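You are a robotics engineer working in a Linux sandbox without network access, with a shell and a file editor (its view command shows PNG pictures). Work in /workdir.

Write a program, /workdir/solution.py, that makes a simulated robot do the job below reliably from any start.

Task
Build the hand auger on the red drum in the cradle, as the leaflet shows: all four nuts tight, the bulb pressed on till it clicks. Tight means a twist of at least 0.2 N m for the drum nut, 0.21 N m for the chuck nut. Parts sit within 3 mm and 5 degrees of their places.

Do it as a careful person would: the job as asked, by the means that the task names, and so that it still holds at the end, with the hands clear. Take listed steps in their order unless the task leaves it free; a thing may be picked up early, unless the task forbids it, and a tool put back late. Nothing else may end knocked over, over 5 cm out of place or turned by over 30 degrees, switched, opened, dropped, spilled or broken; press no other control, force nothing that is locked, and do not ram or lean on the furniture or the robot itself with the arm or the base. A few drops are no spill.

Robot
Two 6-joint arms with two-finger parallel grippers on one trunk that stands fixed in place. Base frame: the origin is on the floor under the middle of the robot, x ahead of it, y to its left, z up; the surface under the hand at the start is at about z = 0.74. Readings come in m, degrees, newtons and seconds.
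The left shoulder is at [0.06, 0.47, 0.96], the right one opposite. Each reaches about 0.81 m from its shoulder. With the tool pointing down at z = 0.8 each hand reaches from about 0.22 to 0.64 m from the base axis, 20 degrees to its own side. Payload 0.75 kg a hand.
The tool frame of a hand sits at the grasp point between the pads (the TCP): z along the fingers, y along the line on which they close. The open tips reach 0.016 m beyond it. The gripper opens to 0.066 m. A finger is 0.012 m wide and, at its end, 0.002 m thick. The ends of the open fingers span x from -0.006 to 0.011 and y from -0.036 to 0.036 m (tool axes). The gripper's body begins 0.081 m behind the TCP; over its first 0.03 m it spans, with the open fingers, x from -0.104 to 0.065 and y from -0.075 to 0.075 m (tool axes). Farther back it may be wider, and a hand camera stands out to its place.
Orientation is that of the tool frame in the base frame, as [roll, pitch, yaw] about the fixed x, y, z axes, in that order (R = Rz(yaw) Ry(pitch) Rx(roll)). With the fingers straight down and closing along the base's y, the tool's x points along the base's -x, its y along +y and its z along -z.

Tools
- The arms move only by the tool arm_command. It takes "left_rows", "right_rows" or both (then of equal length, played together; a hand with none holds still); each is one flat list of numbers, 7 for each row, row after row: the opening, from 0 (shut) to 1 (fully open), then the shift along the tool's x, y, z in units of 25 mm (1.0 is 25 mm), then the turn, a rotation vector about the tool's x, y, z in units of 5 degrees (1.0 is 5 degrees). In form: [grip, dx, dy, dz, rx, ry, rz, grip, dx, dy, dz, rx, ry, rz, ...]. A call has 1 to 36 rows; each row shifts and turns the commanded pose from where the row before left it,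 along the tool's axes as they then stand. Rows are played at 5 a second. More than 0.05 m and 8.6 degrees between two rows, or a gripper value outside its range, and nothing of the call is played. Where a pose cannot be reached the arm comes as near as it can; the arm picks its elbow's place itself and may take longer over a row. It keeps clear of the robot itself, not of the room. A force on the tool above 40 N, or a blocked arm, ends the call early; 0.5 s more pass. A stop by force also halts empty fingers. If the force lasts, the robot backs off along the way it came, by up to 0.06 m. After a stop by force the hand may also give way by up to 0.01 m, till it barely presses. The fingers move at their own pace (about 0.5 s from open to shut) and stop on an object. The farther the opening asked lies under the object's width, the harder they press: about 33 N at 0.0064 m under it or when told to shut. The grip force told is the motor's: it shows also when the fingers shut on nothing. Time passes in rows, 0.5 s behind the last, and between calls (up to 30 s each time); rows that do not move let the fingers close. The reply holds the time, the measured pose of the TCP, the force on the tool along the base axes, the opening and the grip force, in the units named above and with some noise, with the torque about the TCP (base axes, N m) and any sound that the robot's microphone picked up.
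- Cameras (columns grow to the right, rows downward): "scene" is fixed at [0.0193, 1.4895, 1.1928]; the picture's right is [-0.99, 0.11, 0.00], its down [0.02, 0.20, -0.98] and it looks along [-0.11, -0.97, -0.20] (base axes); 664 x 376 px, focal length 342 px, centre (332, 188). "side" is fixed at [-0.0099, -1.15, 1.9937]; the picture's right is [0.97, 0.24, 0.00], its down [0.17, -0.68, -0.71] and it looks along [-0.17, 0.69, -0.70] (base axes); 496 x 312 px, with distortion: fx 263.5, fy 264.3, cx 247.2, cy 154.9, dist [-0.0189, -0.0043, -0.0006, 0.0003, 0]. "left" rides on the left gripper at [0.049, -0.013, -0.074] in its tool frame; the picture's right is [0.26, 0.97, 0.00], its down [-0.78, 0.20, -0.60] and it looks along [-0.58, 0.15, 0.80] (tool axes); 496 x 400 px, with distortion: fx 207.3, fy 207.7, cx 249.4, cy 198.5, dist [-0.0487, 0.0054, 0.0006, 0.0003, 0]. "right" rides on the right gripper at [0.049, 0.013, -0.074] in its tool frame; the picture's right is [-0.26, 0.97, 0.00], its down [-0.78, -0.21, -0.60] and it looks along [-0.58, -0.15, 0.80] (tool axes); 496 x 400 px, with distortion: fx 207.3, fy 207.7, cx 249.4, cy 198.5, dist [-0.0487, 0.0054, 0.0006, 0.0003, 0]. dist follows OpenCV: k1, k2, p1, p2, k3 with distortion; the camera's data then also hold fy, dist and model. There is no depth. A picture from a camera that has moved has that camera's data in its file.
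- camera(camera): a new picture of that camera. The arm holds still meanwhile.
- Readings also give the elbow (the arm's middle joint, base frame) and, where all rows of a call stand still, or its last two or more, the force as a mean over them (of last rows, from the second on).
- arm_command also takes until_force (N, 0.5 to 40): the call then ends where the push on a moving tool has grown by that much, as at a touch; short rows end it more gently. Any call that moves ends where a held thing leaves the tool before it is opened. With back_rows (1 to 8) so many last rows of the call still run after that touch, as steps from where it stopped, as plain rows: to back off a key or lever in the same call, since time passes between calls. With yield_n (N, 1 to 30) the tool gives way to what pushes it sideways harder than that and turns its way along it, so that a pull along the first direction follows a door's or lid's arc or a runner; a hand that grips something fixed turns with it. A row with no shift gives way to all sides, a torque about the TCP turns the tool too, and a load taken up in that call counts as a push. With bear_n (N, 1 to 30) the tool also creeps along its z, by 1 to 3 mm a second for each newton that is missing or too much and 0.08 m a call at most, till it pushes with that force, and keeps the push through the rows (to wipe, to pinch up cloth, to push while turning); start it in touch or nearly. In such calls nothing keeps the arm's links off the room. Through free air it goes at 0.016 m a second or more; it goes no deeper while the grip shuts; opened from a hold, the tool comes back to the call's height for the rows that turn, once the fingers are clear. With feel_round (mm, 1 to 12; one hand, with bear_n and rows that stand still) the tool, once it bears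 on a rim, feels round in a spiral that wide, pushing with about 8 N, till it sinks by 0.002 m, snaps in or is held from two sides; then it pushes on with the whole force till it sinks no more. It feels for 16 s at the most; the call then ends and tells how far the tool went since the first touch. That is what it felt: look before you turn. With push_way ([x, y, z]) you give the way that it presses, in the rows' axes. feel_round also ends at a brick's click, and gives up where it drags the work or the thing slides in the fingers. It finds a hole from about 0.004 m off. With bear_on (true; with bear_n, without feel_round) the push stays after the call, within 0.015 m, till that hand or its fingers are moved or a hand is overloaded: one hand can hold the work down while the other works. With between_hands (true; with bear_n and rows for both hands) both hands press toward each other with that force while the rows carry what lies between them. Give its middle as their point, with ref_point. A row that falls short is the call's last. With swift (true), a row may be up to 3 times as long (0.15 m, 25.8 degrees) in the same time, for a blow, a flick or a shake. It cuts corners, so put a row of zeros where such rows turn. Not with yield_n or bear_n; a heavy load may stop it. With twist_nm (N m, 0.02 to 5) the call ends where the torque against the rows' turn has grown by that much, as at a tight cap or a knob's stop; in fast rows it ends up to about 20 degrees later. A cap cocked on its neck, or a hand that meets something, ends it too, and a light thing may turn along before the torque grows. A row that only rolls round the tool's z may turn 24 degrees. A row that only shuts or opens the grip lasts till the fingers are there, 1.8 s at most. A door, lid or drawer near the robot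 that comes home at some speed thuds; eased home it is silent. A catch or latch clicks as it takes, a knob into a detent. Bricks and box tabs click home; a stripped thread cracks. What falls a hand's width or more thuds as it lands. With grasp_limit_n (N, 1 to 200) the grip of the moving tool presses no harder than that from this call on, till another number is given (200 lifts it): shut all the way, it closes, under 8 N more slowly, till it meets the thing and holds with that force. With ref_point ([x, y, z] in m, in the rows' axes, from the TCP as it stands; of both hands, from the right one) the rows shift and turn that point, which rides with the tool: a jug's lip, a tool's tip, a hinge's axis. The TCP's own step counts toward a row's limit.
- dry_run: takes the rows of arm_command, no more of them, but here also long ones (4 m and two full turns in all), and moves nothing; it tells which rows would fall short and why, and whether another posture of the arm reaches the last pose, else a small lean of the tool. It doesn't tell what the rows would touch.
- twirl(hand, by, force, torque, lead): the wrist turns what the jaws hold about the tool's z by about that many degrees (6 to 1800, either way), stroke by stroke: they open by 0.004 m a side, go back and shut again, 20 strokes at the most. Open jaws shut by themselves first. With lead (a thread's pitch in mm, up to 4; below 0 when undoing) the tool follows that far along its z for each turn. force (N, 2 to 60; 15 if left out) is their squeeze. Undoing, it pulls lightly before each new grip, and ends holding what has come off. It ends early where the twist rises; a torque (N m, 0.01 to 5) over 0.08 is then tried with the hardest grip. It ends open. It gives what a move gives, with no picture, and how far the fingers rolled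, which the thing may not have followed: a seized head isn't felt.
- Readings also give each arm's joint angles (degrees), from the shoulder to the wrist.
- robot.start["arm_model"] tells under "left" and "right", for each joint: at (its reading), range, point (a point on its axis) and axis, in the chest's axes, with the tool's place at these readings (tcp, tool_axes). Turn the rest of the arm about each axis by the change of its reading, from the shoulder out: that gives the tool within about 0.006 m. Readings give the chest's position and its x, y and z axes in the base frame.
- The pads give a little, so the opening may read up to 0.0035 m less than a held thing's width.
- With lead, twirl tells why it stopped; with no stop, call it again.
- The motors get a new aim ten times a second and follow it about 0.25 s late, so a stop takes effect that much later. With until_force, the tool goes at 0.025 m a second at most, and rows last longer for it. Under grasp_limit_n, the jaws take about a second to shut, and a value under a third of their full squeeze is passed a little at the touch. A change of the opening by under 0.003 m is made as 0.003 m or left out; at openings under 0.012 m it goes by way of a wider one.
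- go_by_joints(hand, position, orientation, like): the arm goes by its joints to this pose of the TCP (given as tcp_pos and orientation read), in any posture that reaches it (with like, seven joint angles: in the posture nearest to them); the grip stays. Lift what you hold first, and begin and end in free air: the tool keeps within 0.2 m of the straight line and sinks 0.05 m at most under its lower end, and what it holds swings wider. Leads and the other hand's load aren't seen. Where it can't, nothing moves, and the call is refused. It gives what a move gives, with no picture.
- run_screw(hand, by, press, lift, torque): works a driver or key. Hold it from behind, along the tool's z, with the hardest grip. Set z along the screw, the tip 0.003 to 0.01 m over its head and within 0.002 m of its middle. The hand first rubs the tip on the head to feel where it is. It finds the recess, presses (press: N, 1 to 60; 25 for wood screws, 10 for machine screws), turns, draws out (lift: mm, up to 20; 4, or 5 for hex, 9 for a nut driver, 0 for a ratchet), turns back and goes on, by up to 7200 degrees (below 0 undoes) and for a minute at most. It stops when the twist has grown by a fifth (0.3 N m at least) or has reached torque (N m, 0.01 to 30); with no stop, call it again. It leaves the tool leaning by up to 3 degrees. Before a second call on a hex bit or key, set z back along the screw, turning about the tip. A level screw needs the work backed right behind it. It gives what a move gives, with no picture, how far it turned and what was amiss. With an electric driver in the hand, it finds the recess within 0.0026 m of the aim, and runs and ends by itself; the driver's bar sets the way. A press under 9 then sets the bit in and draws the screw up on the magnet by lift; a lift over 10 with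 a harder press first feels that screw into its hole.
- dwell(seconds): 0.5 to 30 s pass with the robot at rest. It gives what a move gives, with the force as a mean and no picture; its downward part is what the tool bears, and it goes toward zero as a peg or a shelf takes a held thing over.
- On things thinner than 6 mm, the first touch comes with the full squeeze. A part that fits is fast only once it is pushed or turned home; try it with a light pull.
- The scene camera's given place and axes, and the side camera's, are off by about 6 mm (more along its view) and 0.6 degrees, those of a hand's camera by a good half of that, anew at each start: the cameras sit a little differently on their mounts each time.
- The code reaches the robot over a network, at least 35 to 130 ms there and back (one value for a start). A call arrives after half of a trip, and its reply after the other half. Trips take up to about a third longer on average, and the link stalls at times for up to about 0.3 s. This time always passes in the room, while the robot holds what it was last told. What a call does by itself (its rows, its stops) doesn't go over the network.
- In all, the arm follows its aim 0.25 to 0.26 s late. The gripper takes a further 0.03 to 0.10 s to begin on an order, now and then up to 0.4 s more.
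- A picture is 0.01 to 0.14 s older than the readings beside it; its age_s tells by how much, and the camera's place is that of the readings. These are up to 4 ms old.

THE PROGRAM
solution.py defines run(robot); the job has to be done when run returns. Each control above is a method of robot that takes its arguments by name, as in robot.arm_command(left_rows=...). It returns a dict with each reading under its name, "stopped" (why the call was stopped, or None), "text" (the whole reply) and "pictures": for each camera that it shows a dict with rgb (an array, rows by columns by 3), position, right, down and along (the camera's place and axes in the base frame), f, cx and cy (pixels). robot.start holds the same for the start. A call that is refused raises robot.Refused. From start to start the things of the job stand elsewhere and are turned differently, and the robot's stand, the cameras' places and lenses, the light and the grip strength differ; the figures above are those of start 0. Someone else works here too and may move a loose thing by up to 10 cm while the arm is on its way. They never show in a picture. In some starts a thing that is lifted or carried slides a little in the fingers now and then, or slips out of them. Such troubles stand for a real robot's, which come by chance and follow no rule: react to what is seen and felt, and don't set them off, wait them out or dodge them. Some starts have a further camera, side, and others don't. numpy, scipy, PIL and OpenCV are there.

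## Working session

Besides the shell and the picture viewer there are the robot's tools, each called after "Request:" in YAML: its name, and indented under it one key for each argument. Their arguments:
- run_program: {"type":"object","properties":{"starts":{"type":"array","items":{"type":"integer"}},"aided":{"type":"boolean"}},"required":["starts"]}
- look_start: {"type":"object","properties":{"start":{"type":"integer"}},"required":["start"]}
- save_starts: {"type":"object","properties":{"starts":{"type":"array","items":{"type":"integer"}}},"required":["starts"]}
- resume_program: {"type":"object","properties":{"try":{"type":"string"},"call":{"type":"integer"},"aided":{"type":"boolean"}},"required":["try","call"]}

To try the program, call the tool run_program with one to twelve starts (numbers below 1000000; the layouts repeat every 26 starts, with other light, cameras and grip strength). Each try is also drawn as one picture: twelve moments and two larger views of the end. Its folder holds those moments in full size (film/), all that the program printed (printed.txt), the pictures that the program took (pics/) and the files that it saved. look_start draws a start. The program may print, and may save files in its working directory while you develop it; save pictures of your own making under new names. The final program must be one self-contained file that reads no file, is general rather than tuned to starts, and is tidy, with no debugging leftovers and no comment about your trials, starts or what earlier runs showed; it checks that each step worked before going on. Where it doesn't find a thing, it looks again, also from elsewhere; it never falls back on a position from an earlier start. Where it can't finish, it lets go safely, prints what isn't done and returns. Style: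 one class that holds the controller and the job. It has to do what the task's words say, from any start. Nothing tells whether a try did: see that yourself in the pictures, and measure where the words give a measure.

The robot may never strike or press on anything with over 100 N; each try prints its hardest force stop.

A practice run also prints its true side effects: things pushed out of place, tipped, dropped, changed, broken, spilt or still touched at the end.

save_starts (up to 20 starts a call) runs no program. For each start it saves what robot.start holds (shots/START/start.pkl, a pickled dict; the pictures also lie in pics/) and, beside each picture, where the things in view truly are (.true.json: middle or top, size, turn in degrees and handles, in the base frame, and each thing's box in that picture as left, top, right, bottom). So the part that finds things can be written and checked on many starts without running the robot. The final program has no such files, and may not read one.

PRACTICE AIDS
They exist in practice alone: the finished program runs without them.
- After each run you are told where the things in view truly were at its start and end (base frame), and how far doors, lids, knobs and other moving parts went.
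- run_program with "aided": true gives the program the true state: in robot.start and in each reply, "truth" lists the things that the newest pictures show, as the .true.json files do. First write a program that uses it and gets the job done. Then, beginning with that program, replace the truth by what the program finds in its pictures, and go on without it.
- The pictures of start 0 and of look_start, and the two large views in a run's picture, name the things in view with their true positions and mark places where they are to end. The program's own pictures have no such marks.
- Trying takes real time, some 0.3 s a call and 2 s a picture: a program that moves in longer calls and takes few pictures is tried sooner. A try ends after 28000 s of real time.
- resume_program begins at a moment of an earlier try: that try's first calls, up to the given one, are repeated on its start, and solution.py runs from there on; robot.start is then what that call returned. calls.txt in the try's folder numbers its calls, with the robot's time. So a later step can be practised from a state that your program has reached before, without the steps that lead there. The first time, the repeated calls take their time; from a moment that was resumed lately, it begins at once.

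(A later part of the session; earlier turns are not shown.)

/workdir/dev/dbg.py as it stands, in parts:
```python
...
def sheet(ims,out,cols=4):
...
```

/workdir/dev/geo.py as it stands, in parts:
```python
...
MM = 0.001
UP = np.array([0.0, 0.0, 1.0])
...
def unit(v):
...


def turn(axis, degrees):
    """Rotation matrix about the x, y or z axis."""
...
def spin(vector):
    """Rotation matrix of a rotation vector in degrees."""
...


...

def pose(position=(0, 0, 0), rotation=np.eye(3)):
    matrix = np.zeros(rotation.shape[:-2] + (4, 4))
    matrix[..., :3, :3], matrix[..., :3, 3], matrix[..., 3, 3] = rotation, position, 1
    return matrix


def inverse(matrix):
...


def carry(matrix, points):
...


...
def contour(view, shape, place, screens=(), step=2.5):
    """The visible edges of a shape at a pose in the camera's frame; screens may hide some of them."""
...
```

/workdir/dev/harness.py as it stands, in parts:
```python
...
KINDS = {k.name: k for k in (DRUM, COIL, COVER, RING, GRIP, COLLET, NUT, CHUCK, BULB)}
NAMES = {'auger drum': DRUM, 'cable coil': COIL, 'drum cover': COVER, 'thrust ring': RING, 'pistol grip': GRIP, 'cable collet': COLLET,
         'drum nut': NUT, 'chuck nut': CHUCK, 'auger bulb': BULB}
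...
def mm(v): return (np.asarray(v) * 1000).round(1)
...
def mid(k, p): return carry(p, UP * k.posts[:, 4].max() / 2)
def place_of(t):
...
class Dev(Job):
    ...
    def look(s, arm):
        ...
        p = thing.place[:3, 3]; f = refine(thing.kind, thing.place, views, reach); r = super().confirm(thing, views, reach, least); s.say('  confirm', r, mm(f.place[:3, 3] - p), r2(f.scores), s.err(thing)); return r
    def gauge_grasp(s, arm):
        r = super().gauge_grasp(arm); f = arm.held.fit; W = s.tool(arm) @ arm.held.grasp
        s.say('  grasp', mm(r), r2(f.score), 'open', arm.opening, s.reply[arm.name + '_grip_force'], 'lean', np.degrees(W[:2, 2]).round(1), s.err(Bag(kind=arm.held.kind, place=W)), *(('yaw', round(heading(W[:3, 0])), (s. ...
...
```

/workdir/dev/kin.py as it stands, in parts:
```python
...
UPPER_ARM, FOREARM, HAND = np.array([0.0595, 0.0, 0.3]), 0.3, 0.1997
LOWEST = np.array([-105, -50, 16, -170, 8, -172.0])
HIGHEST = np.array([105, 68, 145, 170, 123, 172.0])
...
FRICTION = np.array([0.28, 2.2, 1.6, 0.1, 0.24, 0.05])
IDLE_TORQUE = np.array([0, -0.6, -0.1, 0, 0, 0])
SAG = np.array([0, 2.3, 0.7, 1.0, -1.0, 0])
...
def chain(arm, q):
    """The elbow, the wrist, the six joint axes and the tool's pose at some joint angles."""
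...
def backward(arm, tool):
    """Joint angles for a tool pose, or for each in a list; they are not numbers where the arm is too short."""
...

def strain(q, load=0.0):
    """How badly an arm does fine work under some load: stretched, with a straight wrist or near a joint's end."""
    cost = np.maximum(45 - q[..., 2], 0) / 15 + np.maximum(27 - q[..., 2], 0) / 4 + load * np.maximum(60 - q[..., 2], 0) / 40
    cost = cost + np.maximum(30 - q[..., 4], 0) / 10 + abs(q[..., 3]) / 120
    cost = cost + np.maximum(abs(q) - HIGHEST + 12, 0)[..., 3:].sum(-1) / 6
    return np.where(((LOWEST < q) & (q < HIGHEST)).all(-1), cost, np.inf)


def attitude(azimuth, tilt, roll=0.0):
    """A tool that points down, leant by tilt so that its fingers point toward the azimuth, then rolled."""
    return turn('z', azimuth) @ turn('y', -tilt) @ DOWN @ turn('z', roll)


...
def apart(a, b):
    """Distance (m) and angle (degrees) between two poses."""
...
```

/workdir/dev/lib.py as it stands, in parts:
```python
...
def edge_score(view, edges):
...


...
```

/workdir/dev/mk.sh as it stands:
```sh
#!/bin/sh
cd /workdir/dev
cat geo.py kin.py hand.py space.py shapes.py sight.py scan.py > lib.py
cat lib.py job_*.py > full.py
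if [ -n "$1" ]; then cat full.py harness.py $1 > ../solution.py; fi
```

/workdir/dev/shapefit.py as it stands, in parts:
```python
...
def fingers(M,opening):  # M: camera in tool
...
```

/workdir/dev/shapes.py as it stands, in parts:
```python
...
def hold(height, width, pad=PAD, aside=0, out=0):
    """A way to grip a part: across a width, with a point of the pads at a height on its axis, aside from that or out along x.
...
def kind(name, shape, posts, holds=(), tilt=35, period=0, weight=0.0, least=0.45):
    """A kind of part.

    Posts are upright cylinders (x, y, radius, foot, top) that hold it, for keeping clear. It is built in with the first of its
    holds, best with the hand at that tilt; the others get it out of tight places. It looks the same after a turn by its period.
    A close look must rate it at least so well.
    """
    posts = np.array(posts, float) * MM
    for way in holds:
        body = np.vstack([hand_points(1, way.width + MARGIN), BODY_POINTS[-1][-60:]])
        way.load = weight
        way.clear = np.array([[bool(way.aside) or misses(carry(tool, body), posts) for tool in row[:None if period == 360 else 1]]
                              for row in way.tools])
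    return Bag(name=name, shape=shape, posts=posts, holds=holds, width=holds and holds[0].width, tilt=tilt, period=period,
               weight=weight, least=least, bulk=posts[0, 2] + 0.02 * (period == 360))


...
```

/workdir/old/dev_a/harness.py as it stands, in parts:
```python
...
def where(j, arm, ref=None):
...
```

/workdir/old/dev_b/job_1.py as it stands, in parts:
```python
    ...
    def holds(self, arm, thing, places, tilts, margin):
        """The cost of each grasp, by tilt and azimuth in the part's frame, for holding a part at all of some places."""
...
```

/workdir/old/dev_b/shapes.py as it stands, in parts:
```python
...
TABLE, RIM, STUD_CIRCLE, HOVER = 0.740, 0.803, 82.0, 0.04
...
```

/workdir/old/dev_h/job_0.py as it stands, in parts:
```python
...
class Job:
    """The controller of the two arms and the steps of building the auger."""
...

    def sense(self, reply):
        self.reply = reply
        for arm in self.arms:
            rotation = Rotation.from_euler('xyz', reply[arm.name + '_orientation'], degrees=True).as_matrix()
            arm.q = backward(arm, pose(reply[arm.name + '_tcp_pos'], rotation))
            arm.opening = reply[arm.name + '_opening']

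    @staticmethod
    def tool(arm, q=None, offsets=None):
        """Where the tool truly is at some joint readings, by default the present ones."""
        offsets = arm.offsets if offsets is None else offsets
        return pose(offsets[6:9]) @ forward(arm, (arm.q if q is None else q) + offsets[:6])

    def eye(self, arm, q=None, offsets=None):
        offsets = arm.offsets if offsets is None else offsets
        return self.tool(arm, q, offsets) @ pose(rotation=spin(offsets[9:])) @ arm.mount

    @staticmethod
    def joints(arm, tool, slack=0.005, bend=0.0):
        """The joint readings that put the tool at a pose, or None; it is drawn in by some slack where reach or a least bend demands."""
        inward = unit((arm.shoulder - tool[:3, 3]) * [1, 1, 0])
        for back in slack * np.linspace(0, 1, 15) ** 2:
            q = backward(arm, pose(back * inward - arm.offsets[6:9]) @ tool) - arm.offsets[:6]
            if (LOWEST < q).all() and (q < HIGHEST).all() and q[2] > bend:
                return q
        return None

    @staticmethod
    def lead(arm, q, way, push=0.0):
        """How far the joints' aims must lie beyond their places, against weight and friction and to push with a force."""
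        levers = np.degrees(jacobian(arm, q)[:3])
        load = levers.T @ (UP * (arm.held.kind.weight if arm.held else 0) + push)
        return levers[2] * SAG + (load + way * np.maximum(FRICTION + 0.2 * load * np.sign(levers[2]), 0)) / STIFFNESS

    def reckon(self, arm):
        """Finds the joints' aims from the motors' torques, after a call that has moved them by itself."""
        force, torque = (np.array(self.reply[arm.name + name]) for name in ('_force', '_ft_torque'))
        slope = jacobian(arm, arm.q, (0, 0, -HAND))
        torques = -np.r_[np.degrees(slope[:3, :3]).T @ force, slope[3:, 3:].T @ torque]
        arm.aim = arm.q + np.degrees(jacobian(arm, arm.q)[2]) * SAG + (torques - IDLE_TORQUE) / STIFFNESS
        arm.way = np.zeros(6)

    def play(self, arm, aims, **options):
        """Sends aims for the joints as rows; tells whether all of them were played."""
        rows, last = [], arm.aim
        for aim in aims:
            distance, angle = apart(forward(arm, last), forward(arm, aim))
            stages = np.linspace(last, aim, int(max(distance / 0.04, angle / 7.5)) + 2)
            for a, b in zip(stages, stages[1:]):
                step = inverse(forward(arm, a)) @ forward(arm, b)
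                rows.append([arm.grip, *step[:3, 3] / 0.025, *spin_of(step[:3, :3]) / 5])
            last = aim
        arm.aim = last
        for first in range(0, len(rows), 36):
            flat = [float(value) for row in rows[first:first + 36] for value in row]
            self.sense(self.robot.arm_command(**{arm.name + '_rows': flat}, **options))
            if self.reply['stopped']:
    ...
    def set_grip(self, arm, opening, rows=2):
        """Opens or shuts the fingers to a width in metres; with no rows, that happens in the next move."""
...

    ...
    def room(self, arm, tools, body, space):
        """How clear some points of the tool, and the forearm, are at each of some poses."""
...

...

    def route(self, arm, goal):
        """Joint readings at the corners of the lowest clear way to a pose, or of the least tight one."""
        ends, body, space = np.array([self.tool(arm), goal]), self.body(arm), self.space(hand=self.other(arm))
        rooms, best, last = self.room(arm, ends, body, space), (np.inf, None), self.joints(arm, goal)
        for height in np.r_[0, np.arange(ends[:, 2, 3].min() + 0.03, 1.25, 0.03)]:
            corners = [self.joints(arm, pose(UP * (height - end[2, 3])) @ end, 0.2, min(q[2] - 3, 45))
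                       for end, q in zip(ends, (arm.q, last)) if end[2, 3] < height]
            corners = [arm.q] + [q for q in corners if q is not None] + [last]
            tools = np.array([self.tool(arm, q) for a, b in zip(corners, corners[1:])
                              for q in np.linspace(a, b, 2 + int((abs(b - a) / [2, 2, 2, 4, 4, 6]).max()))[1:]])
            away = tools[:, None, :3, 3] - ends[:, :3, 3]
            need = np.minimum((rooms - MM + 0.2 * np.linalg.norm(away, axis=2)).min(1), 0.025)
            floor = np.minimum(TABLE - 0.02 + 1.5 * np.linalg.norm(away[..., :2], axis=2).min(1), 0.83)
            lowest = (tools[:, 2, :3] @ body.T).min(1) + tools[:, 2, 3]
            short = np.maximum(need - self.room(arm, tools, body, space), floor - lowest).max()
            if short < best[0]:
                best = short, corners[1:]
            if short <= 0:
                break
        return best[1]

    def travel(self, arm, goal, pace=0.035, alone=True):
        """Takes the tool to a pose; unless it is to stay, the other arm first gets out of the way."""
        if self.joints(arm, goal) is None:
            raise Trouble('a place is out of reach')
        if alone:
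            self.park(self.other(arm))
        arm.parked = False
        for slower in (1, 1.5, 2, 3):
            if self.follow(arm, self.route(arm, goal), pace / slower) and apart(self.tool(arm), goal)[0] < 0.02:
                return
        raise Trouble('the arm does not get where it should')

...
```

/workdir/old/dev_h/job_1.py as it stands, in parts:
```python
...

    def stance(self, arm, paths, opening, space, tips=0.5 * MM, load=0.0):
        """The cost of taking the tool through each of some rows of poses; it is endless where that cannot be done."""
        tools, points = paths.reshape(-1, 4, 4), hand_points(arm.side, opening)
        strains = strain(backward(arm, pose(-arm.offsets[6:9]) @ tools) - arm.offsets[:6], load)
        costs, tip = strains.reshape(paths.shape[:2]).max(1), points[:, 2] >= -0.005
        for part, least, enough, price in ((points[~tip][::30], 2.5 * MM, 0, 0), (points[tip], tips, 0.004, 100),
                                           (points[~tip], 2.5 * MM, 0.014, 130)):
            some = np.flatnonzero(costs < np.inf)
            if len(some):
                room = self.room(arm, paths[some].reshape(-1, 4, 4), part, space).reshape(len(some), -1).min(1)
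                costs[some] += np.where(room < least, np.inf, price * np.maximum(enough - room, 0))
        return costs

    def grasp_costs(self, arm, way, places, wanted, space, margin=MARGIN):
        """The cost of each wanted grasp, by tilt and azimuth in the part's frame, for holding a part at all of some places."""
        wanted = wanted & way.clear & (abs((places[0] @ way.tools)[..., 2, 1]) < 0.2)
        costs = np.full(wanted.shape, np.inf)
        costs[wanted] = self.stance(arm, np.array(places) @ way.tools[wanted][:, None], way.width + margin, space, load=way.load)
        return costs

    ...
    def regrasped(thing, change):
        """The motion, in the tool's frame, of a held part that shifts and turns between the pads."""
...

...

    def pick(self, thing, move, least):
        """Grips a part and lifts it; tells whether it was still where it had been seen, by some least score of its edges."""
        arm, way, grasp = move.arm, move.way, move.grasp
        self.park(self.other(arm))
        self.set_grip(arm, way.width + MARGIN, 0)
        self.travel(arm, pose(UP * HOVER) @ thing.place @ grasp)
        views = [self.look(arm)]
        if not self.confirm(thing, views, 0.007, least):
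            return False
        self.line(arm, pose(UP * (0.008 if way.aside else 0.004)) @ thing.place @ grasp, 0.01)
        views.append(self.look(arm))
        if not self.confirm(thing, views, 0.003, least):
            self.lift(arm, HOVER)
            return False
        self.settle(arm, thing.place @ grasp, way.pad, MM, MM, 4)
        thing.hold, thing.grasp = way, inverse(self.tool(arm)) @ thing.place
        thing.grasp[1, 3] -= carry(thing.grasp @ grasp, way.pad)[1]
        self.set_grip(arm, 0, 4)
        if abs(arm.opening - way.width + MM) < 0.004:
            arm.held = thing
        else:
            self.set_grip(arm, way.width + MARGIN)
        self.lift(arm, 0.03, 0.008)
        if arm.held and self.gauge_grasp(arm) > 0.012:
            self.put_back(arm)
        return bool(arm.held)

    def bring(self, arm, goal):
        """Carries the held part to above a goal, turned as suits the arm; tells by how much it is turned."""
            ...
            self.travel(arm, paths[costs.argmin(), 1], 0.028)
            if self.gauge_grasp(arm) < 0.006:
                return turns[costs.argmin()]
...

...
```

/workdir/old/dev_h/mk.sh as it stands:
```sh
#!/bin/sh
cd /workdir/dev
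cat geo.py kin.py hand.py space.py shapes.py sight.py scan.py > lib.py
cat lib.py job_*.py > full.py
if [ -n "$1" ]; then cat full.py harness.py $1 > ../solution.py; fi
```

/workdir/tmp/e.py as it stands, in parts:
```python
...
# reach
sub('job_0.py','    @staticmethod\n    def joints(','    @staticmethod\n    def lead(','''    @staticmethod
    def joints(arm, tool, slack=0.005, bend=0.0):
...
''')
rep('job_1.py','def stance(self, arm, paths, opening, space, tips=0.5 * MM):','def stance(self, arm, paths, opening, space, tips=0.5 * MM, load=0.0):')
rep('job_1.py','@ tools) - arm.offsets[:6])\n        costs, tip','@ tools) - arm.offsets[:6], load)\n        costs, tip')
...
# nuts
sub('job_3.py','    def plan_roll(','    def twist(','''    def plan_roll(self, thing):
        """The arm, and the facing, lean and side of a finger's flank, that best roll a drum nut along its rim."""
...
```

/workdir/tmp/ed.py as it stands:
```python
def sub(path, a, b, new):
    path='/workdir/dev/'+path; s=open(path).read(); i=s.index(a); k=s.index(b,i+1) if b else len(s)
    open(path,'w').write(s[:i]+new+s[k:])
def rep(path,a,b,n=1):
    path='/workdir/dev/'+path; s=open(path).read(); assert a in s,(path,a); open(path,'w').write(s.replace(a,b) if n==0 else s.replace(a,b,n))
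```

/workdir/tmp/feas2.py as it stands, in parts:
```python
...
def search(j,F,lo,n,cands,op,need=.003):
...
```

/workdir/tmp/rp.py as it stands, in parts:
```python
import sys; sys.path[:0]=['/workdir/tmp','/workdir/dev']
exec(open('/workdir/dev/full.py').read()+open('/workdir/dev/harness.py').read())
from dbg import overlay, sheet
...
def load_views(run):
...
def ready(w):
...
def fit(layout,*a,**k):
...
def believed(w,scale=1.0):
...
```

```bash
cd /workdir/tmp; cat > e_1.py <<'E'
from ed import *
sub('kin.py','def strain(','def attitude','''def shoulder_torque(q, weight):
    """What the shoulder bears (N m) with a weight in the fingers."""
    lean, dip, roll, bend = np.radians([q[..., 1], q[..., 1] + q[..., 2], q[..., 3], q[..., 4]])
    levers = (UPPER_ARM[2] * np.sin(lean) + UPPER_ARM[0] * np.cos(lean), FOREARM * np.sin(dip),
              HAND * (np.cos(dip) * np.sin(bend) * np.cos(roll) + np.sin(dip) * np.cos(bend)))
    return sum((limb + weight) * lever for limb, lever in zip(LIMB_WEIGHTS, levers))


def strain(q, weight=0.0, push=0.0):
    """How badly an arm does fine work with a weight or a push: stretched, with a straight wrist or near a joint's end."""
    cost = np.maximum(45 - q[..., 2], 0) / 15 + np.maximum(27 - q[..., 2], 0) / 4 + (weight + push) * np.maximum(60 - q[..., 2], 0) / 40
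    cost = cost + np.maximum(30 - q[..., 4], 0) / 10 + abs(q[..., 3]) / 120
    cost = cost + np.maximum(abs(q) - HIGHEST + 12, 0)[..., 3:].sum(-1) / 6
    overload = np.maximum(shoulder_torque(q, weight) - SHOULDER_TORQUE, 0) * (weight > 0)
    return np.where(((LOWEST < q) & (q < HIGHEST)).all(-1) & (overload < 1.8), cost + 4 * overload, np.inf)


''')
rep('kin.py',"IDLE_TORQUE =","LIMB_WEIGHTS, SHOULDER_TORQUE = (19.6, 10.5, 2.9), 10.2\nIDLE_TORQUE =")
rep('job_1.py',"tips=0.5 * MM, load=0.0):","tips=0.5 * MM, weight=0.0, push=0.0):")
rep('job_1.py',"- arm.offsets[:6], load)","- arm.offsets[:6], weight, push)")
rep('job_1.py',"load=way.load","weight=way.weight")
rep('shapes.py',"way.load = weight","way.weight = weight")
rep('job_3.py',"load=3)","push=3)")
# levelled carrying
sub('job_0.py','    def route(','    def travel','''    def leg(self, arm, start, end):
        """Joint readings on the way between two others; on it, the wrist keeps what is held from tipping."""
        path = np.linspace(start, end, 2 + int((abs(end - start) / [2.5, 2.5, 2.5, 5, 5, 6]).max()))
        if arm.held:
            level, ups = path.copy(), unit(np.linspace(self.tool(arm, start)[2, :3], self.tool(arm, end)[2, :3], len(path)))
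            for q, up in zip(level[1:-1], ups[1:]):
                _, wrist, _, tool = chain(arm, q + arm.offsets[:6])
                rotation = righting(tool[:3, :3] @ up) @ tool[:3, :3]
                q[3:] = np.clip(backward(arm, pose(wrist + HAND * rotation[:, 2], rotation)) - arm.offsets[:6], LOWEST + 4, HIGHEST - 2)[3:]
            path = level if abs(np.diff(level, axis=0)).max() < 60 else path
        return list(path[1:])

    def route(self, arm, goal):
        """Joint readings along the lowest clear way to a pose, or along the least tight one."""
        ends, body, space = np.array([self.tool(arm), goal]), self.body(arm), self.space(hand=self.other(arm))
        rooms, best, last = self.room(arm, ends, body, space), (np.inf, None), self.joints(arm, goal)
        for height in np.r_[0, np.arange(ends[:, 2, 3].min() + 0.03, 1.25, 0.03)]:
            corners = [self.joints(arm, pose(UP * (height - end[2, 3])) @ end, 0.2, min(q[2] - 3, 45))
                       for end, q in zip(ends, (arm.q, last)) if end[2, 3] < height]
            corners = [arm.q] + [q for q in corners if q is not None] + [last]
            path = [q for a, b in zip(corners, corners[1:]) for q in self.leg(arm, a, b)]
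            tools = np.array([self.tool(arm, q) for q in path])
            away = tools[:, None, :3, 3] - ends[:, :3, 3]
            need = np.minimum((rooms - MM + 0.2 * np.linalg.norm(away, axis=2)).min(1), 0.025)
            floor = np.minimum(TABLE - 0.02 + 1.5 * np.linalg.norm(away[..., :2], axis=2).min(1), 0.83)
            lowest = (tools[:, 2, :3] @ body.T).min(1) + tools[:, 2, 3]
            short = np.maximum(need - self.room(arm, tools, body, space), floor - lowest).max()
            if short < best[0]:
                best = short, path if arm.held else corners[1:]
            if short <= 0:
                break
        return best[1]

''')
rep('geo.py','def pose(','''def righting(direction):
    """The least rotation that takes a direction straight up."""
    axis = np.cross(direction, UP)
    return spin(unit(axis) * np.degrees(np.arctan2(np.linalg.norm(axis), direction[2])))


def pose(''')
# grasps
sub('job_1.py','    def gauge_grasp(','    def pick(','''    @staticmethod
    def slip(thing, one, other):
        """How far two grasps of a part differ; a degree counts as half a millimetre."""
        return np.linalg.norm(carry(other @ inverse(one), thing.hold.pad) - thing.hold.pad) + apart(one, other)[1] * 0.5 * MM

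    def fit_grasp(self, arm, shots):
        """Fits how the held part sits in the fingers, also where it has slid, swung or spun in them; tells how far it has.

        Each shot is a view, the tool's pose in its camera's frame, and what else may hide the part there.
        """
        thing, down = arm.held, -self.tool(arm)[2, :3] * [1, 0, 1]

        def items(grasp):
            return [(view, thing.kind.shape, eye @ grasp, screens) for view, eye, screens in shots]

        def promise(grasp):
            return np.mean([edge_score(item[0], contour(*item, 4)) for item in items(grasp)]) - 5 * self.slip(thing, thing.taken, grasp)

        def fitted(grasp):
            found = fit(lambda x: items(self.regrasped(thing, x) @ grasp),
                        [1.5 * MM, 0.5 * MM, 1.5 * MM, 0.7, 1.5, 0.7], (5, 4, 3, 2, 1.5, 1.5))
            grasp = self.regrasped(thing, found.x) @ grasp
            return Bag(score=found.score, grasp=grasp, merit=found.score - 5 * self.slip(thing, thing.taken, grasp))

        def bettered(best, guesses, gain):
            other = max(map(fitted, sorted(guesses, key=promise)[-3:]), key=lambda found: found.merit)
            return other if other.merit > best.merit + gain else best

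        best = fitted(thing.grasp)
        if best.score < 0.75:
            best = bettered(best, [self.regrasped(thing, np.r_[down * slide * MM, 0, swing, 0]) @ thing.taken
                                   for slide, swing in product(range(-2, 15, 2), range(-24, 25, 4))], 0.04)
        if thing.kind.period:
            best = bettered(best, [best.grasp @ pose(rotation=turn('z', yaw)) for yaw in np.arange(-15, 16, 1.5)], 0.01)
        moved, thing.grasp, thing.score = self.slip(thing, thing.grasp, best.grasp), best.grasp, best.score
        return moved

    def gauge_grasp(self, arm):
        view = self.look(arm)
        return self.fit_grasp(arm, [(view, inverse(view.mount), view.screens)])

''')
rep('job_1.py',"""way.pad)[1]
        self.set_grip(arm, 0, 4)""","""way.pad)[1]
        thing.taken = thing.grasp
        self.set_grip(arm, 0, 4)""")
rep('job_1.py',"self.gauge_grasp(arm) > 0.012","self.gauge_grasp(arm) > 0.01")
rep('job_1.py',"self.gauge_grasp(arm) < 0.006","self.gauge_grasp(arm) < 0.005")
rep('harness.py',"f = arm.held.fit;","f = arm.held;")
E
python3 e_1.py; sh ../dev/mk.sh
cat > tg.py <<'E'
exec(open('/workdir/tmp/rp.py').read())
import re
for run in sys.argv[1:]:
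    V={v.n:v for v in load_views(run)}; j=Job.__new__(Job); th=None
    for l in open(f'/workdir/runs/{run}/out.txt'):
        if '] plan ' in l: hold=int(re.search(r'hold (\d)',l)[1]); th=None
        m=re.match(r'\[(\d+) .*  grasp ([\d.]+) ([\d.]+) .*?(e\[.*?\])',l)
        if not m: continue
        w=V[int(m[1])]; v=ready(w); k=KINDS[w.held[0]]
        if th is None: th=Bag(kind=k,hold=k.holds[hold],grasp=w.held[1],taken=w.held[1])
        arm=Bag(held=th); j.tool=lambda a:w.tool; t0=time.time()
        r=j.fit_grasp(arm,[(v,inverse(v.mount),v.screens)]); W=w.tool@th.grasp
        c=[t for t in w.truth or [] if NAMES.get(t['name']) is k]
        t=min(c,key=lambda t:np.linalg.norm(np.array(t['centre'])-W[:3,3])) if c else None
        if r>.0035 or float(m[2])>5: print(run[-2:],m[1],k.name,'old',m[2],m[3],m[4],'new',mm(r),round(th.score,2),t and mm(mid(k,W)-mid(k,place_of(t))).round(),'tilt',round(np.degrees(np.arccos(W[2,2]))),t and t['tilt'],'%.1fs'%(time.time()-t0),flush=True)
E
(python3 tg.py 049_start34 049_start42 049_start55 049_start38 049_start33 > tg1.txt 2>&1 &  python3 tg.py 050_start63 050_start69 050_start70 050_start73 050_start75 050_start76 > tg2.txt 2>&1; wait); cat tg1.txt tg2.txt
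```

```text
34 140 coil old 24.2 0.52 e[  2.  -1. -14.] new 0.6 0.41 [ 1. -0. 10.] tilt 1 1 0.5s
34 172 cover old 28.3 0.43 e[ 3. -9. 56.] new 19.3 0.59 [ 2. -5. 59.] tilt 30 35 1.5s
34 174 cover old 23.5 0.35 e[  1. -11.  53.] new 17.9 0.24 [  3. -30.  59.] tilt 16 33 1.5s
34 177 cover old 15.8 0.53 e[-0.  1. 25.] new 3.7 0.17 [18. 15. 36.] tilt 36 12 1.5s
34 182 cover old 1.4 0.24 e[-2. -4.  8.] new 11.5 0.18 [-21. -25.  24.] tilt 60 3 1.7s
42 85 coil old 14.5 0.64 e[  2.   7. -12.] new 0.2 0.58 [-2.  8. -1.] tilt 1 1 0.4s
42 107 coil old 32.2 0.69 e[ -8.   8. -28.] new 5.2 0.68 [-13.   9.  -0.] tilt 8 1 0.4s
42 130 coil old 11.5 0.62 e[-7.  8. -7.] new 5.0 0.64 [-8.  8. -2.] tilt 7 1 0.4s
42 134 coil old 28.6 0.81 e[  6.   4. -28.] new 0.3 0.83 [0. 8. 3.] tilt 1 4 0.0s
42 166 cover old 6.6 0.83 e[4. 7. 9.] new 5.2 0.83 [4. 7. 9.] tilt 3 3 0.4s
42 787 grip old 14.0 0.74 e[5. 2. 3.] new 5.6 0.73 [5. 2. 3.] tilt 5 1 0.6s
42 790 grip old 13.7 0.75 e[5. 8. 4.] new 5.7 0.76 [5. 8. 4.] tilt 6 5 0.6s
42 815 grip old 5.3 0.79 e[ 4.  3. 10.] new 2.9 0.79 [ 4.  3. 10.] tilt 4 5 0.2s
42 835 grip old 6.7 0.83 e[6. 3. 0.] new 4.3 0.83 [6. 3. 0.] tilt 1 0 0.2s
55 190 cover old 6.5 0.85 e[ 2. -1. 11.] new 3.4 0.85 [ 2. -1. 11.] tilt 6 6 0.4s
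55 636 grip old 6.9 0.66 e[ 1.  1. 14.] new 3.8 0.67 [ 1.  1. 15.] tilt 7 7 0.6s
55 638 grip old 12.3 0.64 e[0. 1. 3.] new 0.9 0.64 [0. 1. 3.] tilt 1 1 0.6s
55 640 grip old 15.2 0.75 e[1. 0. 2.] new 0.4 0.73 [1. 0. 2.] tilt 0 1 0.6s
55 669 grip old 5.2 0.8 e[ 1. -3.  2.] new 2.9 0.8 [ 1. -3.  2.] tilt 1 0 0.2s
38 279 nut old 12.2 0.56 e[ 2.  9. -0.] new 8.3 0.56 [ 2.  9. -0.] tilt 102 77 0.4s
33 630 grip old 6.3 0.79 e[-5.  1.  9.] new 3.6 0.79 [-5.  1.  9.] tilt 4 6 0.2s
63 583 grip old 16.0 0.79 e[9. 6. 1.] new 1.5 0.74 [9. 6. 1.] tilt 1 0 0.6s
69 185 cover old 31.1 0.48 e[ 4. -4. 53.] new 19.6 0.6 [ 3.  0. 55.] tilt 28 36 1.5s
69 187 cover old 15.1 0.66 e[ 1.  4. 28.] new 5.8 0.67 [ 1.  5. 28.] tilt 13 15 1.5s
69 189 cover old 3.0 0.67 e[-0.  5.  6.] new 4.7 0.68 [-0.  6.  6.] tilt 3 2 1.5s
69 192 cover old 7.6 0.7 e[0. 6. 2.] new 0.1 0.68 [0. 6. 2.] tilt 1 0 1.5s
69 218 cover old 13.0 0.77 e[-1.  7.  3.] new 2.5 0.76 [-1.  7.  3.] tilt 2 1 1.5s
69 730 grip old 6.3 0.8 e[3. 4. 1.] new 3.3 0.8 [3. 4. 1.] tilt 1 0 0.2s
70 134 cover old 25.8 0.72 e[-2. -5. 36.] new 13.9 0.72 [-2. -5. 36.] tilt 20 20 1.5s
70 139 cover old 7.0 0.63 e[-2. -5. 11.] new 7.0 0.65 [-2. -5. 10.] tilt 2 4 1.4s
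70 163 cover old 4.5 0.14 e[ -2. -10. -13.] new 22.0 0.23 [-11. -28.  -4.] tilt 40 5 1.5s
70 174 cover old 0.7 0.05 e[ -5. -12. -18.] new 4.9 0.21 [-12. -28. -11.] tilt 32 3 1.4s
73 694 ring old 10.7 0.85 e[-1. -4.  4.] new 6.8 0.85 [-1. -4.  4.] tilt 7 8 0.3s
73 808 chuck old 21.0 0.86 e[-1. -1.  3.] new 13.8 0.53 [-2. -1. 13.] tilt 9 1 0.4s
73 810 chuck old 0.5 0.84 e[-2. -1.  3.] new 4.5 0.36 [-2. -1. 10.] tilt 9 1 0.4s
73 1052 bulb old 39.0 0.59 e[ -3.  -4. -22.] new 13.7 0.57 [-1. -6.  5.] tilt 24 9 0.4s
75 135 cover old 8.5 0.86 e[-4.  2.  6.] new 7.3 0.86 [-4.  2.  6.] tilt 2 2 1.4s
75 626 grip old 1.6 0.46 e[-5.  3. 21.] new 6.4 0.67 [-6.  2. 20.] tilt 9 10 0.6s
75 629 grip old 10.7 0.65 e[-4.  1. 20.] new 0.1 0.67 [-4.  1. 20.] tilt 9 10 0.6s
75 705 chuck old 8.5 0.92 e[-3. -0.  1.] new 7.4 0.92 [-3. -0.  1.] tilt 2 2 0.4s
76 108 coil old 26.2 0.84 e[  2.  -8. -26.] new 2.3 0.79 [-2. -5.  0.] tilt 3 1 0.3s
76 708 chuck old 7.3 0.84 e[ 4. -6.  1.] new 6.2 0.85 [ 4. -6.  1.] tilt 2 0 0.3s
```

```bash
cd /workdir; cat tmp/bv.py; grep -n "" runs/050_start70/out.txt | sed -n '/04seat_cover/,/MARK 04/p' | cut -c1-220 | head -40; grep -E "^\[(80[0-9]|81[0-2]|10[3-6][0-9]) " runs/050_start73/out.txt | cut -c1-200
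```

```text
exec(open('/workdir/tmp/rp.py').read())
V={v.n:v for v in load_views(sys.argv[1])}; sc=float(sys.argv[2])
ns=[n for n in V if int(sys.argv[3])<=n<=int(sys.argv[4])] if len(sys.argv)==5 else map(int,sys.argv[3:])
sheet([believed(V[n],sc) for n in ns],"/workdir/tmp/v.png",int(3/sc+.01))
22:[119 269s 534 96] ===== 04seat_cover cover
23:[123 284s 555 102] find cover moved [-2.  0.  1.] 0.9 e[-1. -4.  1.]
24:[123 284s 558 103] plan cover [375. 380. 741.] left cost 0.71 hold 0 tilt 45 az 122 direct
25:[125 295s 563 103]   confirm True [0.7 0.9 2.3] [0.8] e[ 0. -4.  3.]
26:[127 297s 565 103]   confirm True [ 0.2 -0.  -0.2] [0.75 0.78] e[ 0. -4.  3.]
27:[131 301s 577 106]   grasp 1.4 0.73 open 0.0244 32.6 lean [ 0.3 -0.3] e[ 1. -4.  3.] yaw 102 12.0
28:[134 314s 592 109]   grasp 25.8 0.72 open 0.0241 32.6 lean [ -2.2 -19.3] up20 e[-2. -5. 36.] tilt20 yaw -107 160.0
29:[136 319s 606 112]   grasp 1.5 0.57 open 0.0241 33.6 lean [-1.8 -0.9] e[-2. -3.  7.] yaw -120 145.0
30:[136 319s 606 112]   bring az -113 q [-18.  32.  57. -61.  95.  93.] turned -120
31:[139 330s 623 115]   grasp 7.0 0.63 open 0.0241 32.6 lean [-1.8 -4.3] up5 e[-2. -5. 11.] tilt4 yaw -119 146.0
32:[142 334s 629 116]   inspect [-0.4 -1.2  2.4] [-0.  -0.1 -0.1] cable [0.3 0.1] part [-0.1 -0.   0. ] [ 0.  -0.1  0. ] wit [-1.2 -1.8  2.3] [0.   0.   0.61 0.77 0.87 0.73]
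33:[160 364s 663 116]   lower [-0.2  0.2  0.6] -> [ -1.9  -1.4 -17. ] foot z 94.4 F [5.0, 12.4, 17.2]
34:[161 366s 666 116]   lower [-0.2  0.2  0.6] -> [ -2.5   1.  -56. ] foot z 93.4 F [8.8, 10.7, 25.4]
35:[163 368s 673 119]   grasp 4.5 0.14 open 0.0238 32.5 lean [-3.1  2.5] up4 e[ -2. -10. -13.] tilt5 yaw -119 142.0
36:[166 372s 683 121]   inspect [ 0.8  0.9 -1.6] [-0.2 -0.1  0.2] cable [-0.1 -0.8] part [-0.5 -0.1  0.1] [ 0.1  0.4 -0.2] wit [0.2 0.3 0.2] [0.   0.13 0.05 0.55 0.4  0.19]
37:[172 381s 693 121]   lower [2.2 0.3 2.8] -> [ 1.   1.1 -9.4] foot z 18.4 F [-4.3, -1.0, 3.5]
38:[174 382s 698 123]   grasp 0.7 0.05 open 0.0218 32.9 lean [0.4 0. ] e[ -5. -12. -18.] yaw -120 142.0
39:[176 382s 704 125]   inspect [-0.3  1.3 -1.2] [-0.2 -0.1  0.6] cable [0.2 1. ] part [-0.2  0.3  0.3] [-0.1  0.2  0. ] wit [-0.4  0.6  0.5] [0.   0.07 0.04 0.86 0.32 0.22]
40:[181 392s 713 125]   lower [ 0.2  0.1 -0.2] -> [ -0.7   0.7 -13.2] foot z 22.5 F [-4.5, -2.4, 2.3]
41:[183 393s 718 127]   grasp 0.3 0.05 open 0.0218 33.2 lean [0.3 0.1] e[ -5. -12. -18.] yaw -120 142.0
42:[185 393s 723 129]   inspect [-0.2  1.2  0.2] [-0.1 -0.   0.8] cable [0.3 0.3] part [-0.  -0.   0.1] [0.  0.3 0.1] wit [-0.9  0.4  1.4] [0.   0.11 0.04 0.84 0.31 0.2 ]
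43:[194 409s 738 129]   lower [-0.3  0.3 -1.6] -> [-0.1  0.9 -1.1] foot z 11.8 F [-9.4, 0.3, 3.6]
44:[196 412s 742 129]   lower [-0.3  0.3 -1.6] -> [-1.6  2.2 -1.6] foot z -2.2 F [-6.5, -3.5, 4.8]
45:[203 431s 753 129]   inspect [-0.9  1.7  1. ] [-0.3  0.6  1.3] cable [0.1 0.1] [0.68 0.56 0.51] seat -0.3 ([0.467, 0.143, 0.866], 138.0, 0)
46:[203 431s 753 129] MARK 04
[800 1858s 2649 166] find chuck moved [ 0.  1. -1.] 0.76 e[-1. -0.  1.]
[800 1858s 2650 167] plan chuck [ 334. -303.  741.] right cost 0.59 hold 0 tilt 45 az 165 direct
[802 1867s 2656 168]   confirm True [-1.5 -0.8  1.8] [0.8] e[-3. -1.  2.]
[804 1869s 2658 168]   confirm True [ 0.  0. -0.] [0.8  0.78] e[-3. -1.  2.]
[808 1874s 2663 169]   grasp 21.0 0.86 open 0.0309 25.6 lean [ 0.1 -0.5] e[-1. -1.  3.]
[810 1876s 2666 169]   grasp 0.5 0.84 open 0.0309 25.8 lean [ 0.3 -0.3] e[-2. -1.  3.]
[810 1876s 2666 169]   bring az -195 q [  18.   33.  101.   21.   84. -156.] turned 0
[1032 2287s 3326 178]   inspect [-1.2 -0.6  1.6] [-0.  -0.2 -1.5] cable [-0.1 -0.1] [0.72 0.9  0.89] seat 110.5 ([0.524, 0.05, 0.932], -116.0, 0)
[1032 2287s 3326 178] MARK 16
[1032 2287s 3326 178] ===== 17set_bulb bulb
[1037 2302s 3340 179] find bulb moved [-2. -1.  5.] 0.83 e[-2. -3.  4.]
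[1037 2302s 3342 181] plan bulb [ 308. -120.  744.] left cost 0.36 hold 0 tilt 40 az -120 direct
[1040 2315s 3352 181]   confirm True [ 1.   1.5 -3.5] [0.7] e[-1. -1.  0.]
[1042 2317s 3354 181]   confirm True [ 0.4 -0.   0.4] [0.71 0.84] e[-1. -1.  1.]
[1047 2323s 3359 182]   grasp 0.8 0.83 open 0.0216 26.2 lean [0.2 0.2] e[-1. -1.  0.]
[1049 2328s 3366 183]   grasp 0.6 0.49 open 0.0216 26.2 lean [ 0.2 -0.3] e[-4. -4.  6.] tilt10
[1049 2328s 3366 183]   bring az -45 q [-42.  29.  62.  -1.  50.   8.] turned 75
[1052 2335s 3376 184]   grasp 39.0 0.59 open 0.0216 25.8 lean [-8.4  8.2] up12 e[ -3.  -4. -22.] tilt9
[1055 2339s 3382 185]   inspect [-0.4 -0.7  1.3] [ 0.2 -0.2 -2.4] cable [ 0. -0.] part [ 0.2 -0.2 -0.3] [ 0.1  0.4 -0.1] wit [ 0.6 -0.4 -0.3] [0.71 0.32 0.35 0.82 0.59 0.34]
[1062 2348s 3392 185]   lower [-0.4  0.3 -3.7] -> [-0.5 -0.3  1. ] foot z 171.3 F [22.9, -21.0, 8.1]
[1065 2352s 3397 185]   bear False [ 1.4 -1.  -1.6]
```

```bash
cd /workdir; cat > tmp/bv2.py <<'E'
exec(open('/workdir/tmp/rp.py').read())
out=[]
for a in sys.argv[2:]:
    run,*ns=a.split(','); V={v.n:v for v in load_views(run)}; out+=[believed(V[int(n)],float(sys.argv[1])) for n in ns]
sheet(out,"/workdir/tmp/v.png",int(3/float(sys.argv[1])+.01))
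E
python3 tmp/bv2.py 1 050_start73,808,810,1047,1049,1054,1055 050_start70,139,163,166
```

```text
(no output)
```

View /workdir/tmp/v.png

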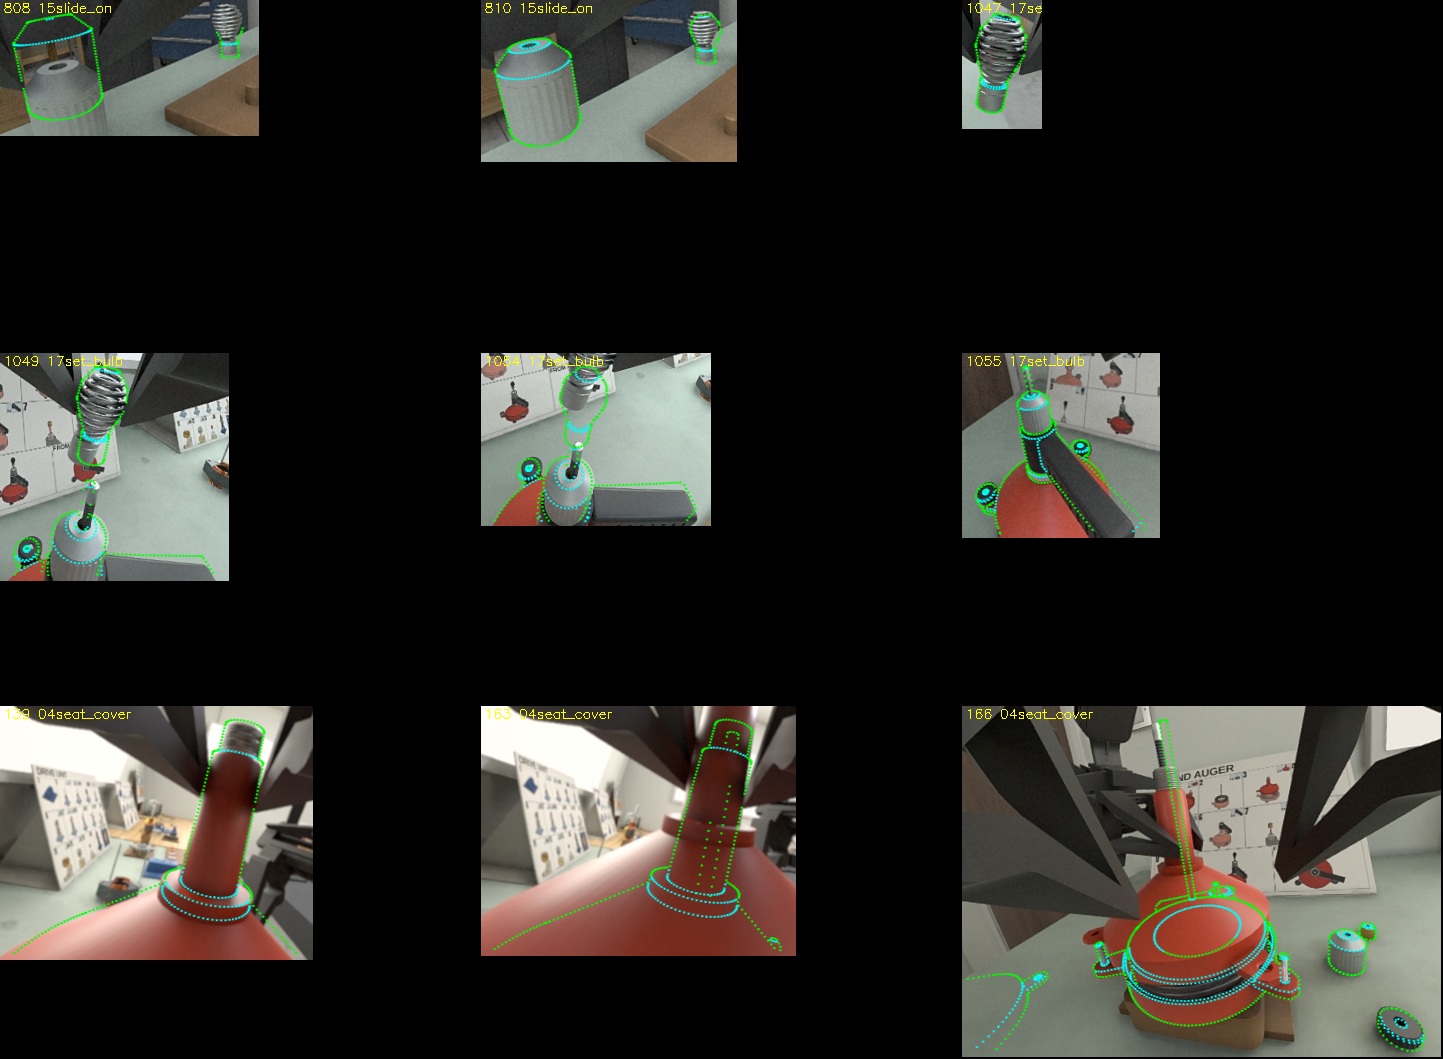

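```bash
cd /workdir/tmp; cat > e_2.py <<'E'
from ed import *
sub('job_1.py',"            return Bag(score=found.score, grasp=grasp, merit","        moved, thing.grasp",'''            return Bag(score=max(found.scores), grasp=grasp, merit=found.score - 5 * self.slip(thing, thing.taken, grasp))

        def bettered(best, guesses, gain):
            other = max(map(fitted, sorted(guesses, key=promise)[-3:]), key=lambda found: found.merit)
            return other if other.merit > best.merit + gain else best

        best = fitted(thing.grasp)
        if best.score < 0.75 and not thing.kind.period:
            best = bettered(best, [self.regrasped(thing, np.r_[0, 0, 0, tip * np.cross(down, [0, 1, 0]) + [0, swing, 0]]) @ best.grasp
                                   for tip, swing in product(range(-16, 17, 4), range(-12, 13, 4))], 0.04)
        if best.score < 0.75:
            best = bettered(best, [self.regrasped(thing, np.r_[down * slide * MM, 0, swing, 0]) @ thing.taken
                                   for slide, swing in product(range(-20, 21, 2), range(-24, 25, 4))], 0.04)
        if thing.kind.period:
            best = bettered(best, [best.grasp @ pose(rotation=turn('z', yaw)) for yaw in np.arange(-15, 16, 1.5)], 0.01)
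''')
E
python3 e_2.py; sh ../dev/mk.sh
(python3 tg.py 049_start34 049_start42 049_start55 049_start38 049_start33 049_start31 049_start40 > tg1.txt 2>&1 &  python3 tg.py 050_start63 050_start69 050_start70 050_start73 050_start75 050_start76 050_start66 > tg2.txt 2>&1; wait); cat tg1.txt tg2.txt | grep -v grip
```

```text
34 140 coil old 24.2 0.52 e[  2.  -1. -14.] new 0.6 0.41 [ 1. -0. 10.] tilt 1 1 1.3s
34 172 cover old 28.3 0.43 e[ 3. -9. 56.] new 19.3 0.59 [ 2. -5. 59.] tilt 30 35 3.2s
34 174 cover old 23.5 0.35 e[  1. -11.  53.] new 17.9 0.24 [  3. -30.  59.] tilt 16 33 3.1s
34 177 cover old 15.8 0.53 e[-0.  1. 25.] new 3.7 0.17 [18. 15. 36.] tilt 36 12 3.0s
34 182 cover old 1.4 0.24 e[-2. -4.  8.] new 11.5 0.18 [-21. -25.  24.] tilt 60 3 4.1s
42 85 coil old 14.5 0.64 e[  2.   7. -12.] new 4.4 0.67 [-13.   9.  -0.] tilt 7 1 1.2s
42 107 coil old 32.2 0.69 e[ -8.   8. -28.] new 4.6 0.67 [-13.   9.   0.] tilt 8 1 1.1s
42 130 coil old 11.5 0.62 e[-7.  8. -7.] new 4.7 0.65 [-8.  8. -2.] tilt 7 1 1.3s
42 134 coil old 28.6 0.81 e[  6.   4. -28.] new 0.4 0.83 [0. 8. 2.] tilt 1 4 0.0s
42 166 cover old 6.6 0.83 e[4. 7. 9.] new 5.2 0.83 [4. 7. 9.] tilt 3 3 0.5s
55 190 cover old 6.5 0.85 e[ 2. -1. 11.] new 3.4 0.85 [ 2. -1. 11.] tilt 6 6 0.8s
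38 279 nut old 12.2 0.56 e[ 2.  9. -0.] new 8.3 0.56 [ 2.  9. -0.] tilt 102 77 1.7s
69 185 cover old 31.1 0.48 e[ 4. -4. 53.] new 19.6 0.6 [ 3.  0. 55.] tilt 28 36 4.8s
69 187 cover old 15.1 0.66 e[ 1.  4. 28.] new 5.8 0.67 [ 1.  5. 28.] tilt 13 15 5.1s
69 189 cover old 3.0 0.67 e[-0.  5.  6.] new 4.7 0.68 [-0.  6.  6.] tilt 3 2 3.9s
69 192 cover old 7.6 0.7 e[0. 6. 2.] new 0.1 0.68 [0. 6. 2.] tilt 1 0 5.5s
69 218 cover old 13.0 0.77 e[-1.  7.  3.] new 2.5 0.76 [-1.  7.  3.] tilt 2 1 4.6s
70 134 cover old 25.8 0.72 e[-2. -5. 36.] new 13.9 0.72 [-2. -5. 36.] tilt 20 20 3.6s
70 139 cover old 7.0 0.63 e[-2. -5. 11.] new 7.0 0.65 [-2. -5. 10.] tilt 2 4 4.7s
70 163 cover old 4.5 0.14 e[ -2. -10. -13.] new 27.6 0.27 [ -9. -22.   5.] tilt 27 5 4.9s
70 174 cover old 0.7 0.05 e[ -5. -12. -18.] new 4.9 0.26 [-11. -24.   1.] tilt 25 3 4.1s
70 183 cover old 0.3 0.05 e[ -5. -12. -18.] new 6.3 0.29 [-10. -21.  -0.] tilt 19 3 5.0s
73 694 ring old 10.7 0.85 e[-1. -4.  4.] new 6.7 0.81 [ 0. -5.  4.] tilt 6 8 0.3s
73 808 chuck old 21.0 0.86 e[-1. -1.  3.] new 20.6 0.86 [-1. -1.  3.] tilt 1 1 1.9s
73 1049 bulb old 0.6 0.49 e[-4. -4.  6.] new 6.0 0.79 [-4. -3.  5.] tilt 10 10 0.3s
73 1052 bulb old 39.0 0.59 e[ -3.  -4. -22.] new 0.4 0.8 [-3. -2.  5.] tilt 9 9 0.0s
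75 135 cover old 8.5 0.86 e[-4.  2.  6.] new 7.3 0.86 [-4.  2.  6.] tilt 2 2 4.3s
75 705 chuck old 8.5 0.92 e[-3. -0.  1.] new 7.4 0.92 [-3. -0.  1.] tilt 2 2 1.3s
76 108 coil old 26.2 0.84 e[  2.  -8. -26.] new 2.3 0.78 [-2. -4.  0.] tilt 3 1 0.5s
76 708 chuck old 7.3 0.84 e[ 4. -6.  1.] new 6.3 0.81 [ 4. -6.  1.] tilt 2 0 0.5s
66 104 ring old 2.7 0.59 e[ 3. -8. -0.] new 4.5 0.69 [ 3. -8.  0.] tilt 4 1 2.2s
66 935 bulb old 4.3 0.72 e[  2. -10.  -0.] new 5.6 0.73 [  1. -10.   1.] tilt 8 0 2.8s
66 940 bulb old 0.6 0.67 e[ 2. -7.  0.] new 3.6 0.69 [ 4. -8.  0.] tilt 8 3 2.7s
```

```bash
cd /workdir/tmp; cat > e_3.py <<'E'
from ed import *
sub('job_1.py',"        best = fitted(thing.grasp)","        moved, thing.grasp",'''        best = fitted(thing.grasp)
        if best.score < 0.75 and not thing.kind.period:
            best = bettered(best, [self.regrasped(thing, np.r_[0, 0, 0, tip * np.cross(down, [0, 1, 0]) + [0, swing, 0]]) @ best.grasp
                                   for tip, swing in product(range(-16, 17, 4), range(-12, 13, 4))], 0.1)
        if best.score < 0.7:
            best = bettered(best, [self.regrasped(thing, np.r_[down * slide * MM, 0, swing, 0]) @ thing.grasp
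                                   for slide, swing in product(range(-20, 21, 2), range(-24, 25, 4))], 0.08)
        if thing.kind.period:
            best = bettered(best, [best.grasp @ pose(rotation=turn('z', yaw)) for yaw in np.arange(-15, 16, 1.5)], 0.01)
''')
E
python3 e_3.py; sh ../dev/mk.sh
(python3 tg.py 049_start34 049_start42 049_start55 049_start38 049_start33 049_start31 049_start40 > tg1.txt 2>&1 &  python3 tg.py 050_start63 050_start69 050_start70 050_start73 050_start75 050_start76 050_start66 > tg2.txt 2>&1; wait); cat tg1.txt tg2.txt | grep -v grip | cut -d' ' -f1-3,7-
```

```text
34 140 coil e[  2.  -1. -14.] new 0.6 0.41 [ 1. -0. 10.] tilt 1 1 2.9s
34 172 cover e[ 3. -9. 56.] new 19.4 0.6 [ 2. -5. 59.] tilt 30 35 6.6s
34 174 cover e[  1. -11.  53.] new 14.7 0.68 [-0. -2. 60.] tilt 33 33 6.6s
34 177 cover e[-0.  1. 25.] new 2.0 0.59 [ 1.  2. 27.] tilt 12 12 5.7s
34 182 cover e[-2. -4.  8.] new 11.5 0.38 [ -6. -11.  13.] tilt 14 3 6.8s
42 85 coil e[  2.   7. -12.] new 0.2 0.58 [-2.  8. -1.] tilt 1 1 2.8s
42 107 coil e[ -8.   8. -28.] new 0.3 0.59 [-2.  8. -0.] tilt 1 1 2.6s
42 130 coil e[-7.  8. -7.] new 0.9 0.56 [ 2.  7. -4.] tilt 2 1 2.9s
42 132 coil e[ 3.  8. -1.] new 5.7 0.77 [1. 9. 4.] tilt 0 4 0.8s
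42 134 coil e[  6.   4. -28.] new 0.2 0.79 [1. 8. 2.] tilt 1 4 0.1s
42 166 cover e[4. 7. 9.] new 5.2 0.83 [4. 7. 9.] tilt 3 3 0.8s
55 190 cover e[ 2. -1. 11.] new 3.4 0.85 [ 2. -1. 11.] tilt 6 6 0.9s
38 279 nut e[ 2.  9. -0.] new 1.3 0.46 [2. 9. 3.] tilt 94 77 1.3s
69 185 cover e[ 4. -4. 53.] new 18.6 0.59 [ 3.  0. 55.] tilt 28 36 5.8s
69 187 cover e[ 1.  4. 28.] new 4.9 0.67 [ 1.  5. 28.] tilt 13 15 6.9s
69 192 cover e[0. 6. 2.] new 0.2 0.7 [0. 6. 2.] tilt 0 0 0.9s
69 218 cover e[-1.  7.  3.] new 5.4 0.76 [-1.  7.  3.] tilt 2 1 1.0s
70 134 cover e[-2. -5. 36.] new 13.8 0.72 [-2. -5. 36.] tilt 20 20 6.6s
70 139 cover e[-2. -5. 11.] new 5.7 0.63 [-2. -5. 11.] tilt 5 4 6.5s
70 163 cover e[ -2. -10. -13.] new 29.8 0.31 [-10. -23.   7.] tilt 23 5 6.3s
70 174 cover e[ -5. -12. -18.] new 4.7 0.24 [-12. -25.   2.] tilt 23 3 6.7s
73 694 ring e[-1. -4.  4.] new 6.7 0.81 [ 0. -5.  4.] tilt 6 8 0.5s
73 808 chuck e[-1. -1.  3.] new 20.6 0.86 [-1. -1.  3.] tilt 1 1 2.0s
73 1049 bulb e[-4. -4.  6.] new 6.0 0.79 [-4. -3.  5.] tilt 10 10 0.3s
73 1052 bulb e[ -3.  -4. -22.] new 0.4 0.8 [-3. -2.  5.] tilt 9 9 0.0s
75 135 cover e[-4.  2.  6.] new 7.2 0.86 [-4.  2.  6.] tilt 2 2 3.7s
75 705 chuck e[-3. -0.  1.] new 7.4 0.92 [-3. -0.  1.] tilt 2 2 1.3s
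76 108 coil e[  2.  -8. -26.] new 0.4 0.71 [ 3. -8.  0.] tilt 1 1 0.5s
76 708 chuck e[ 4. -6.  1.] new 6.3 0.81 [ 4. -6.  1.] tilt 2 0 0.3s
```

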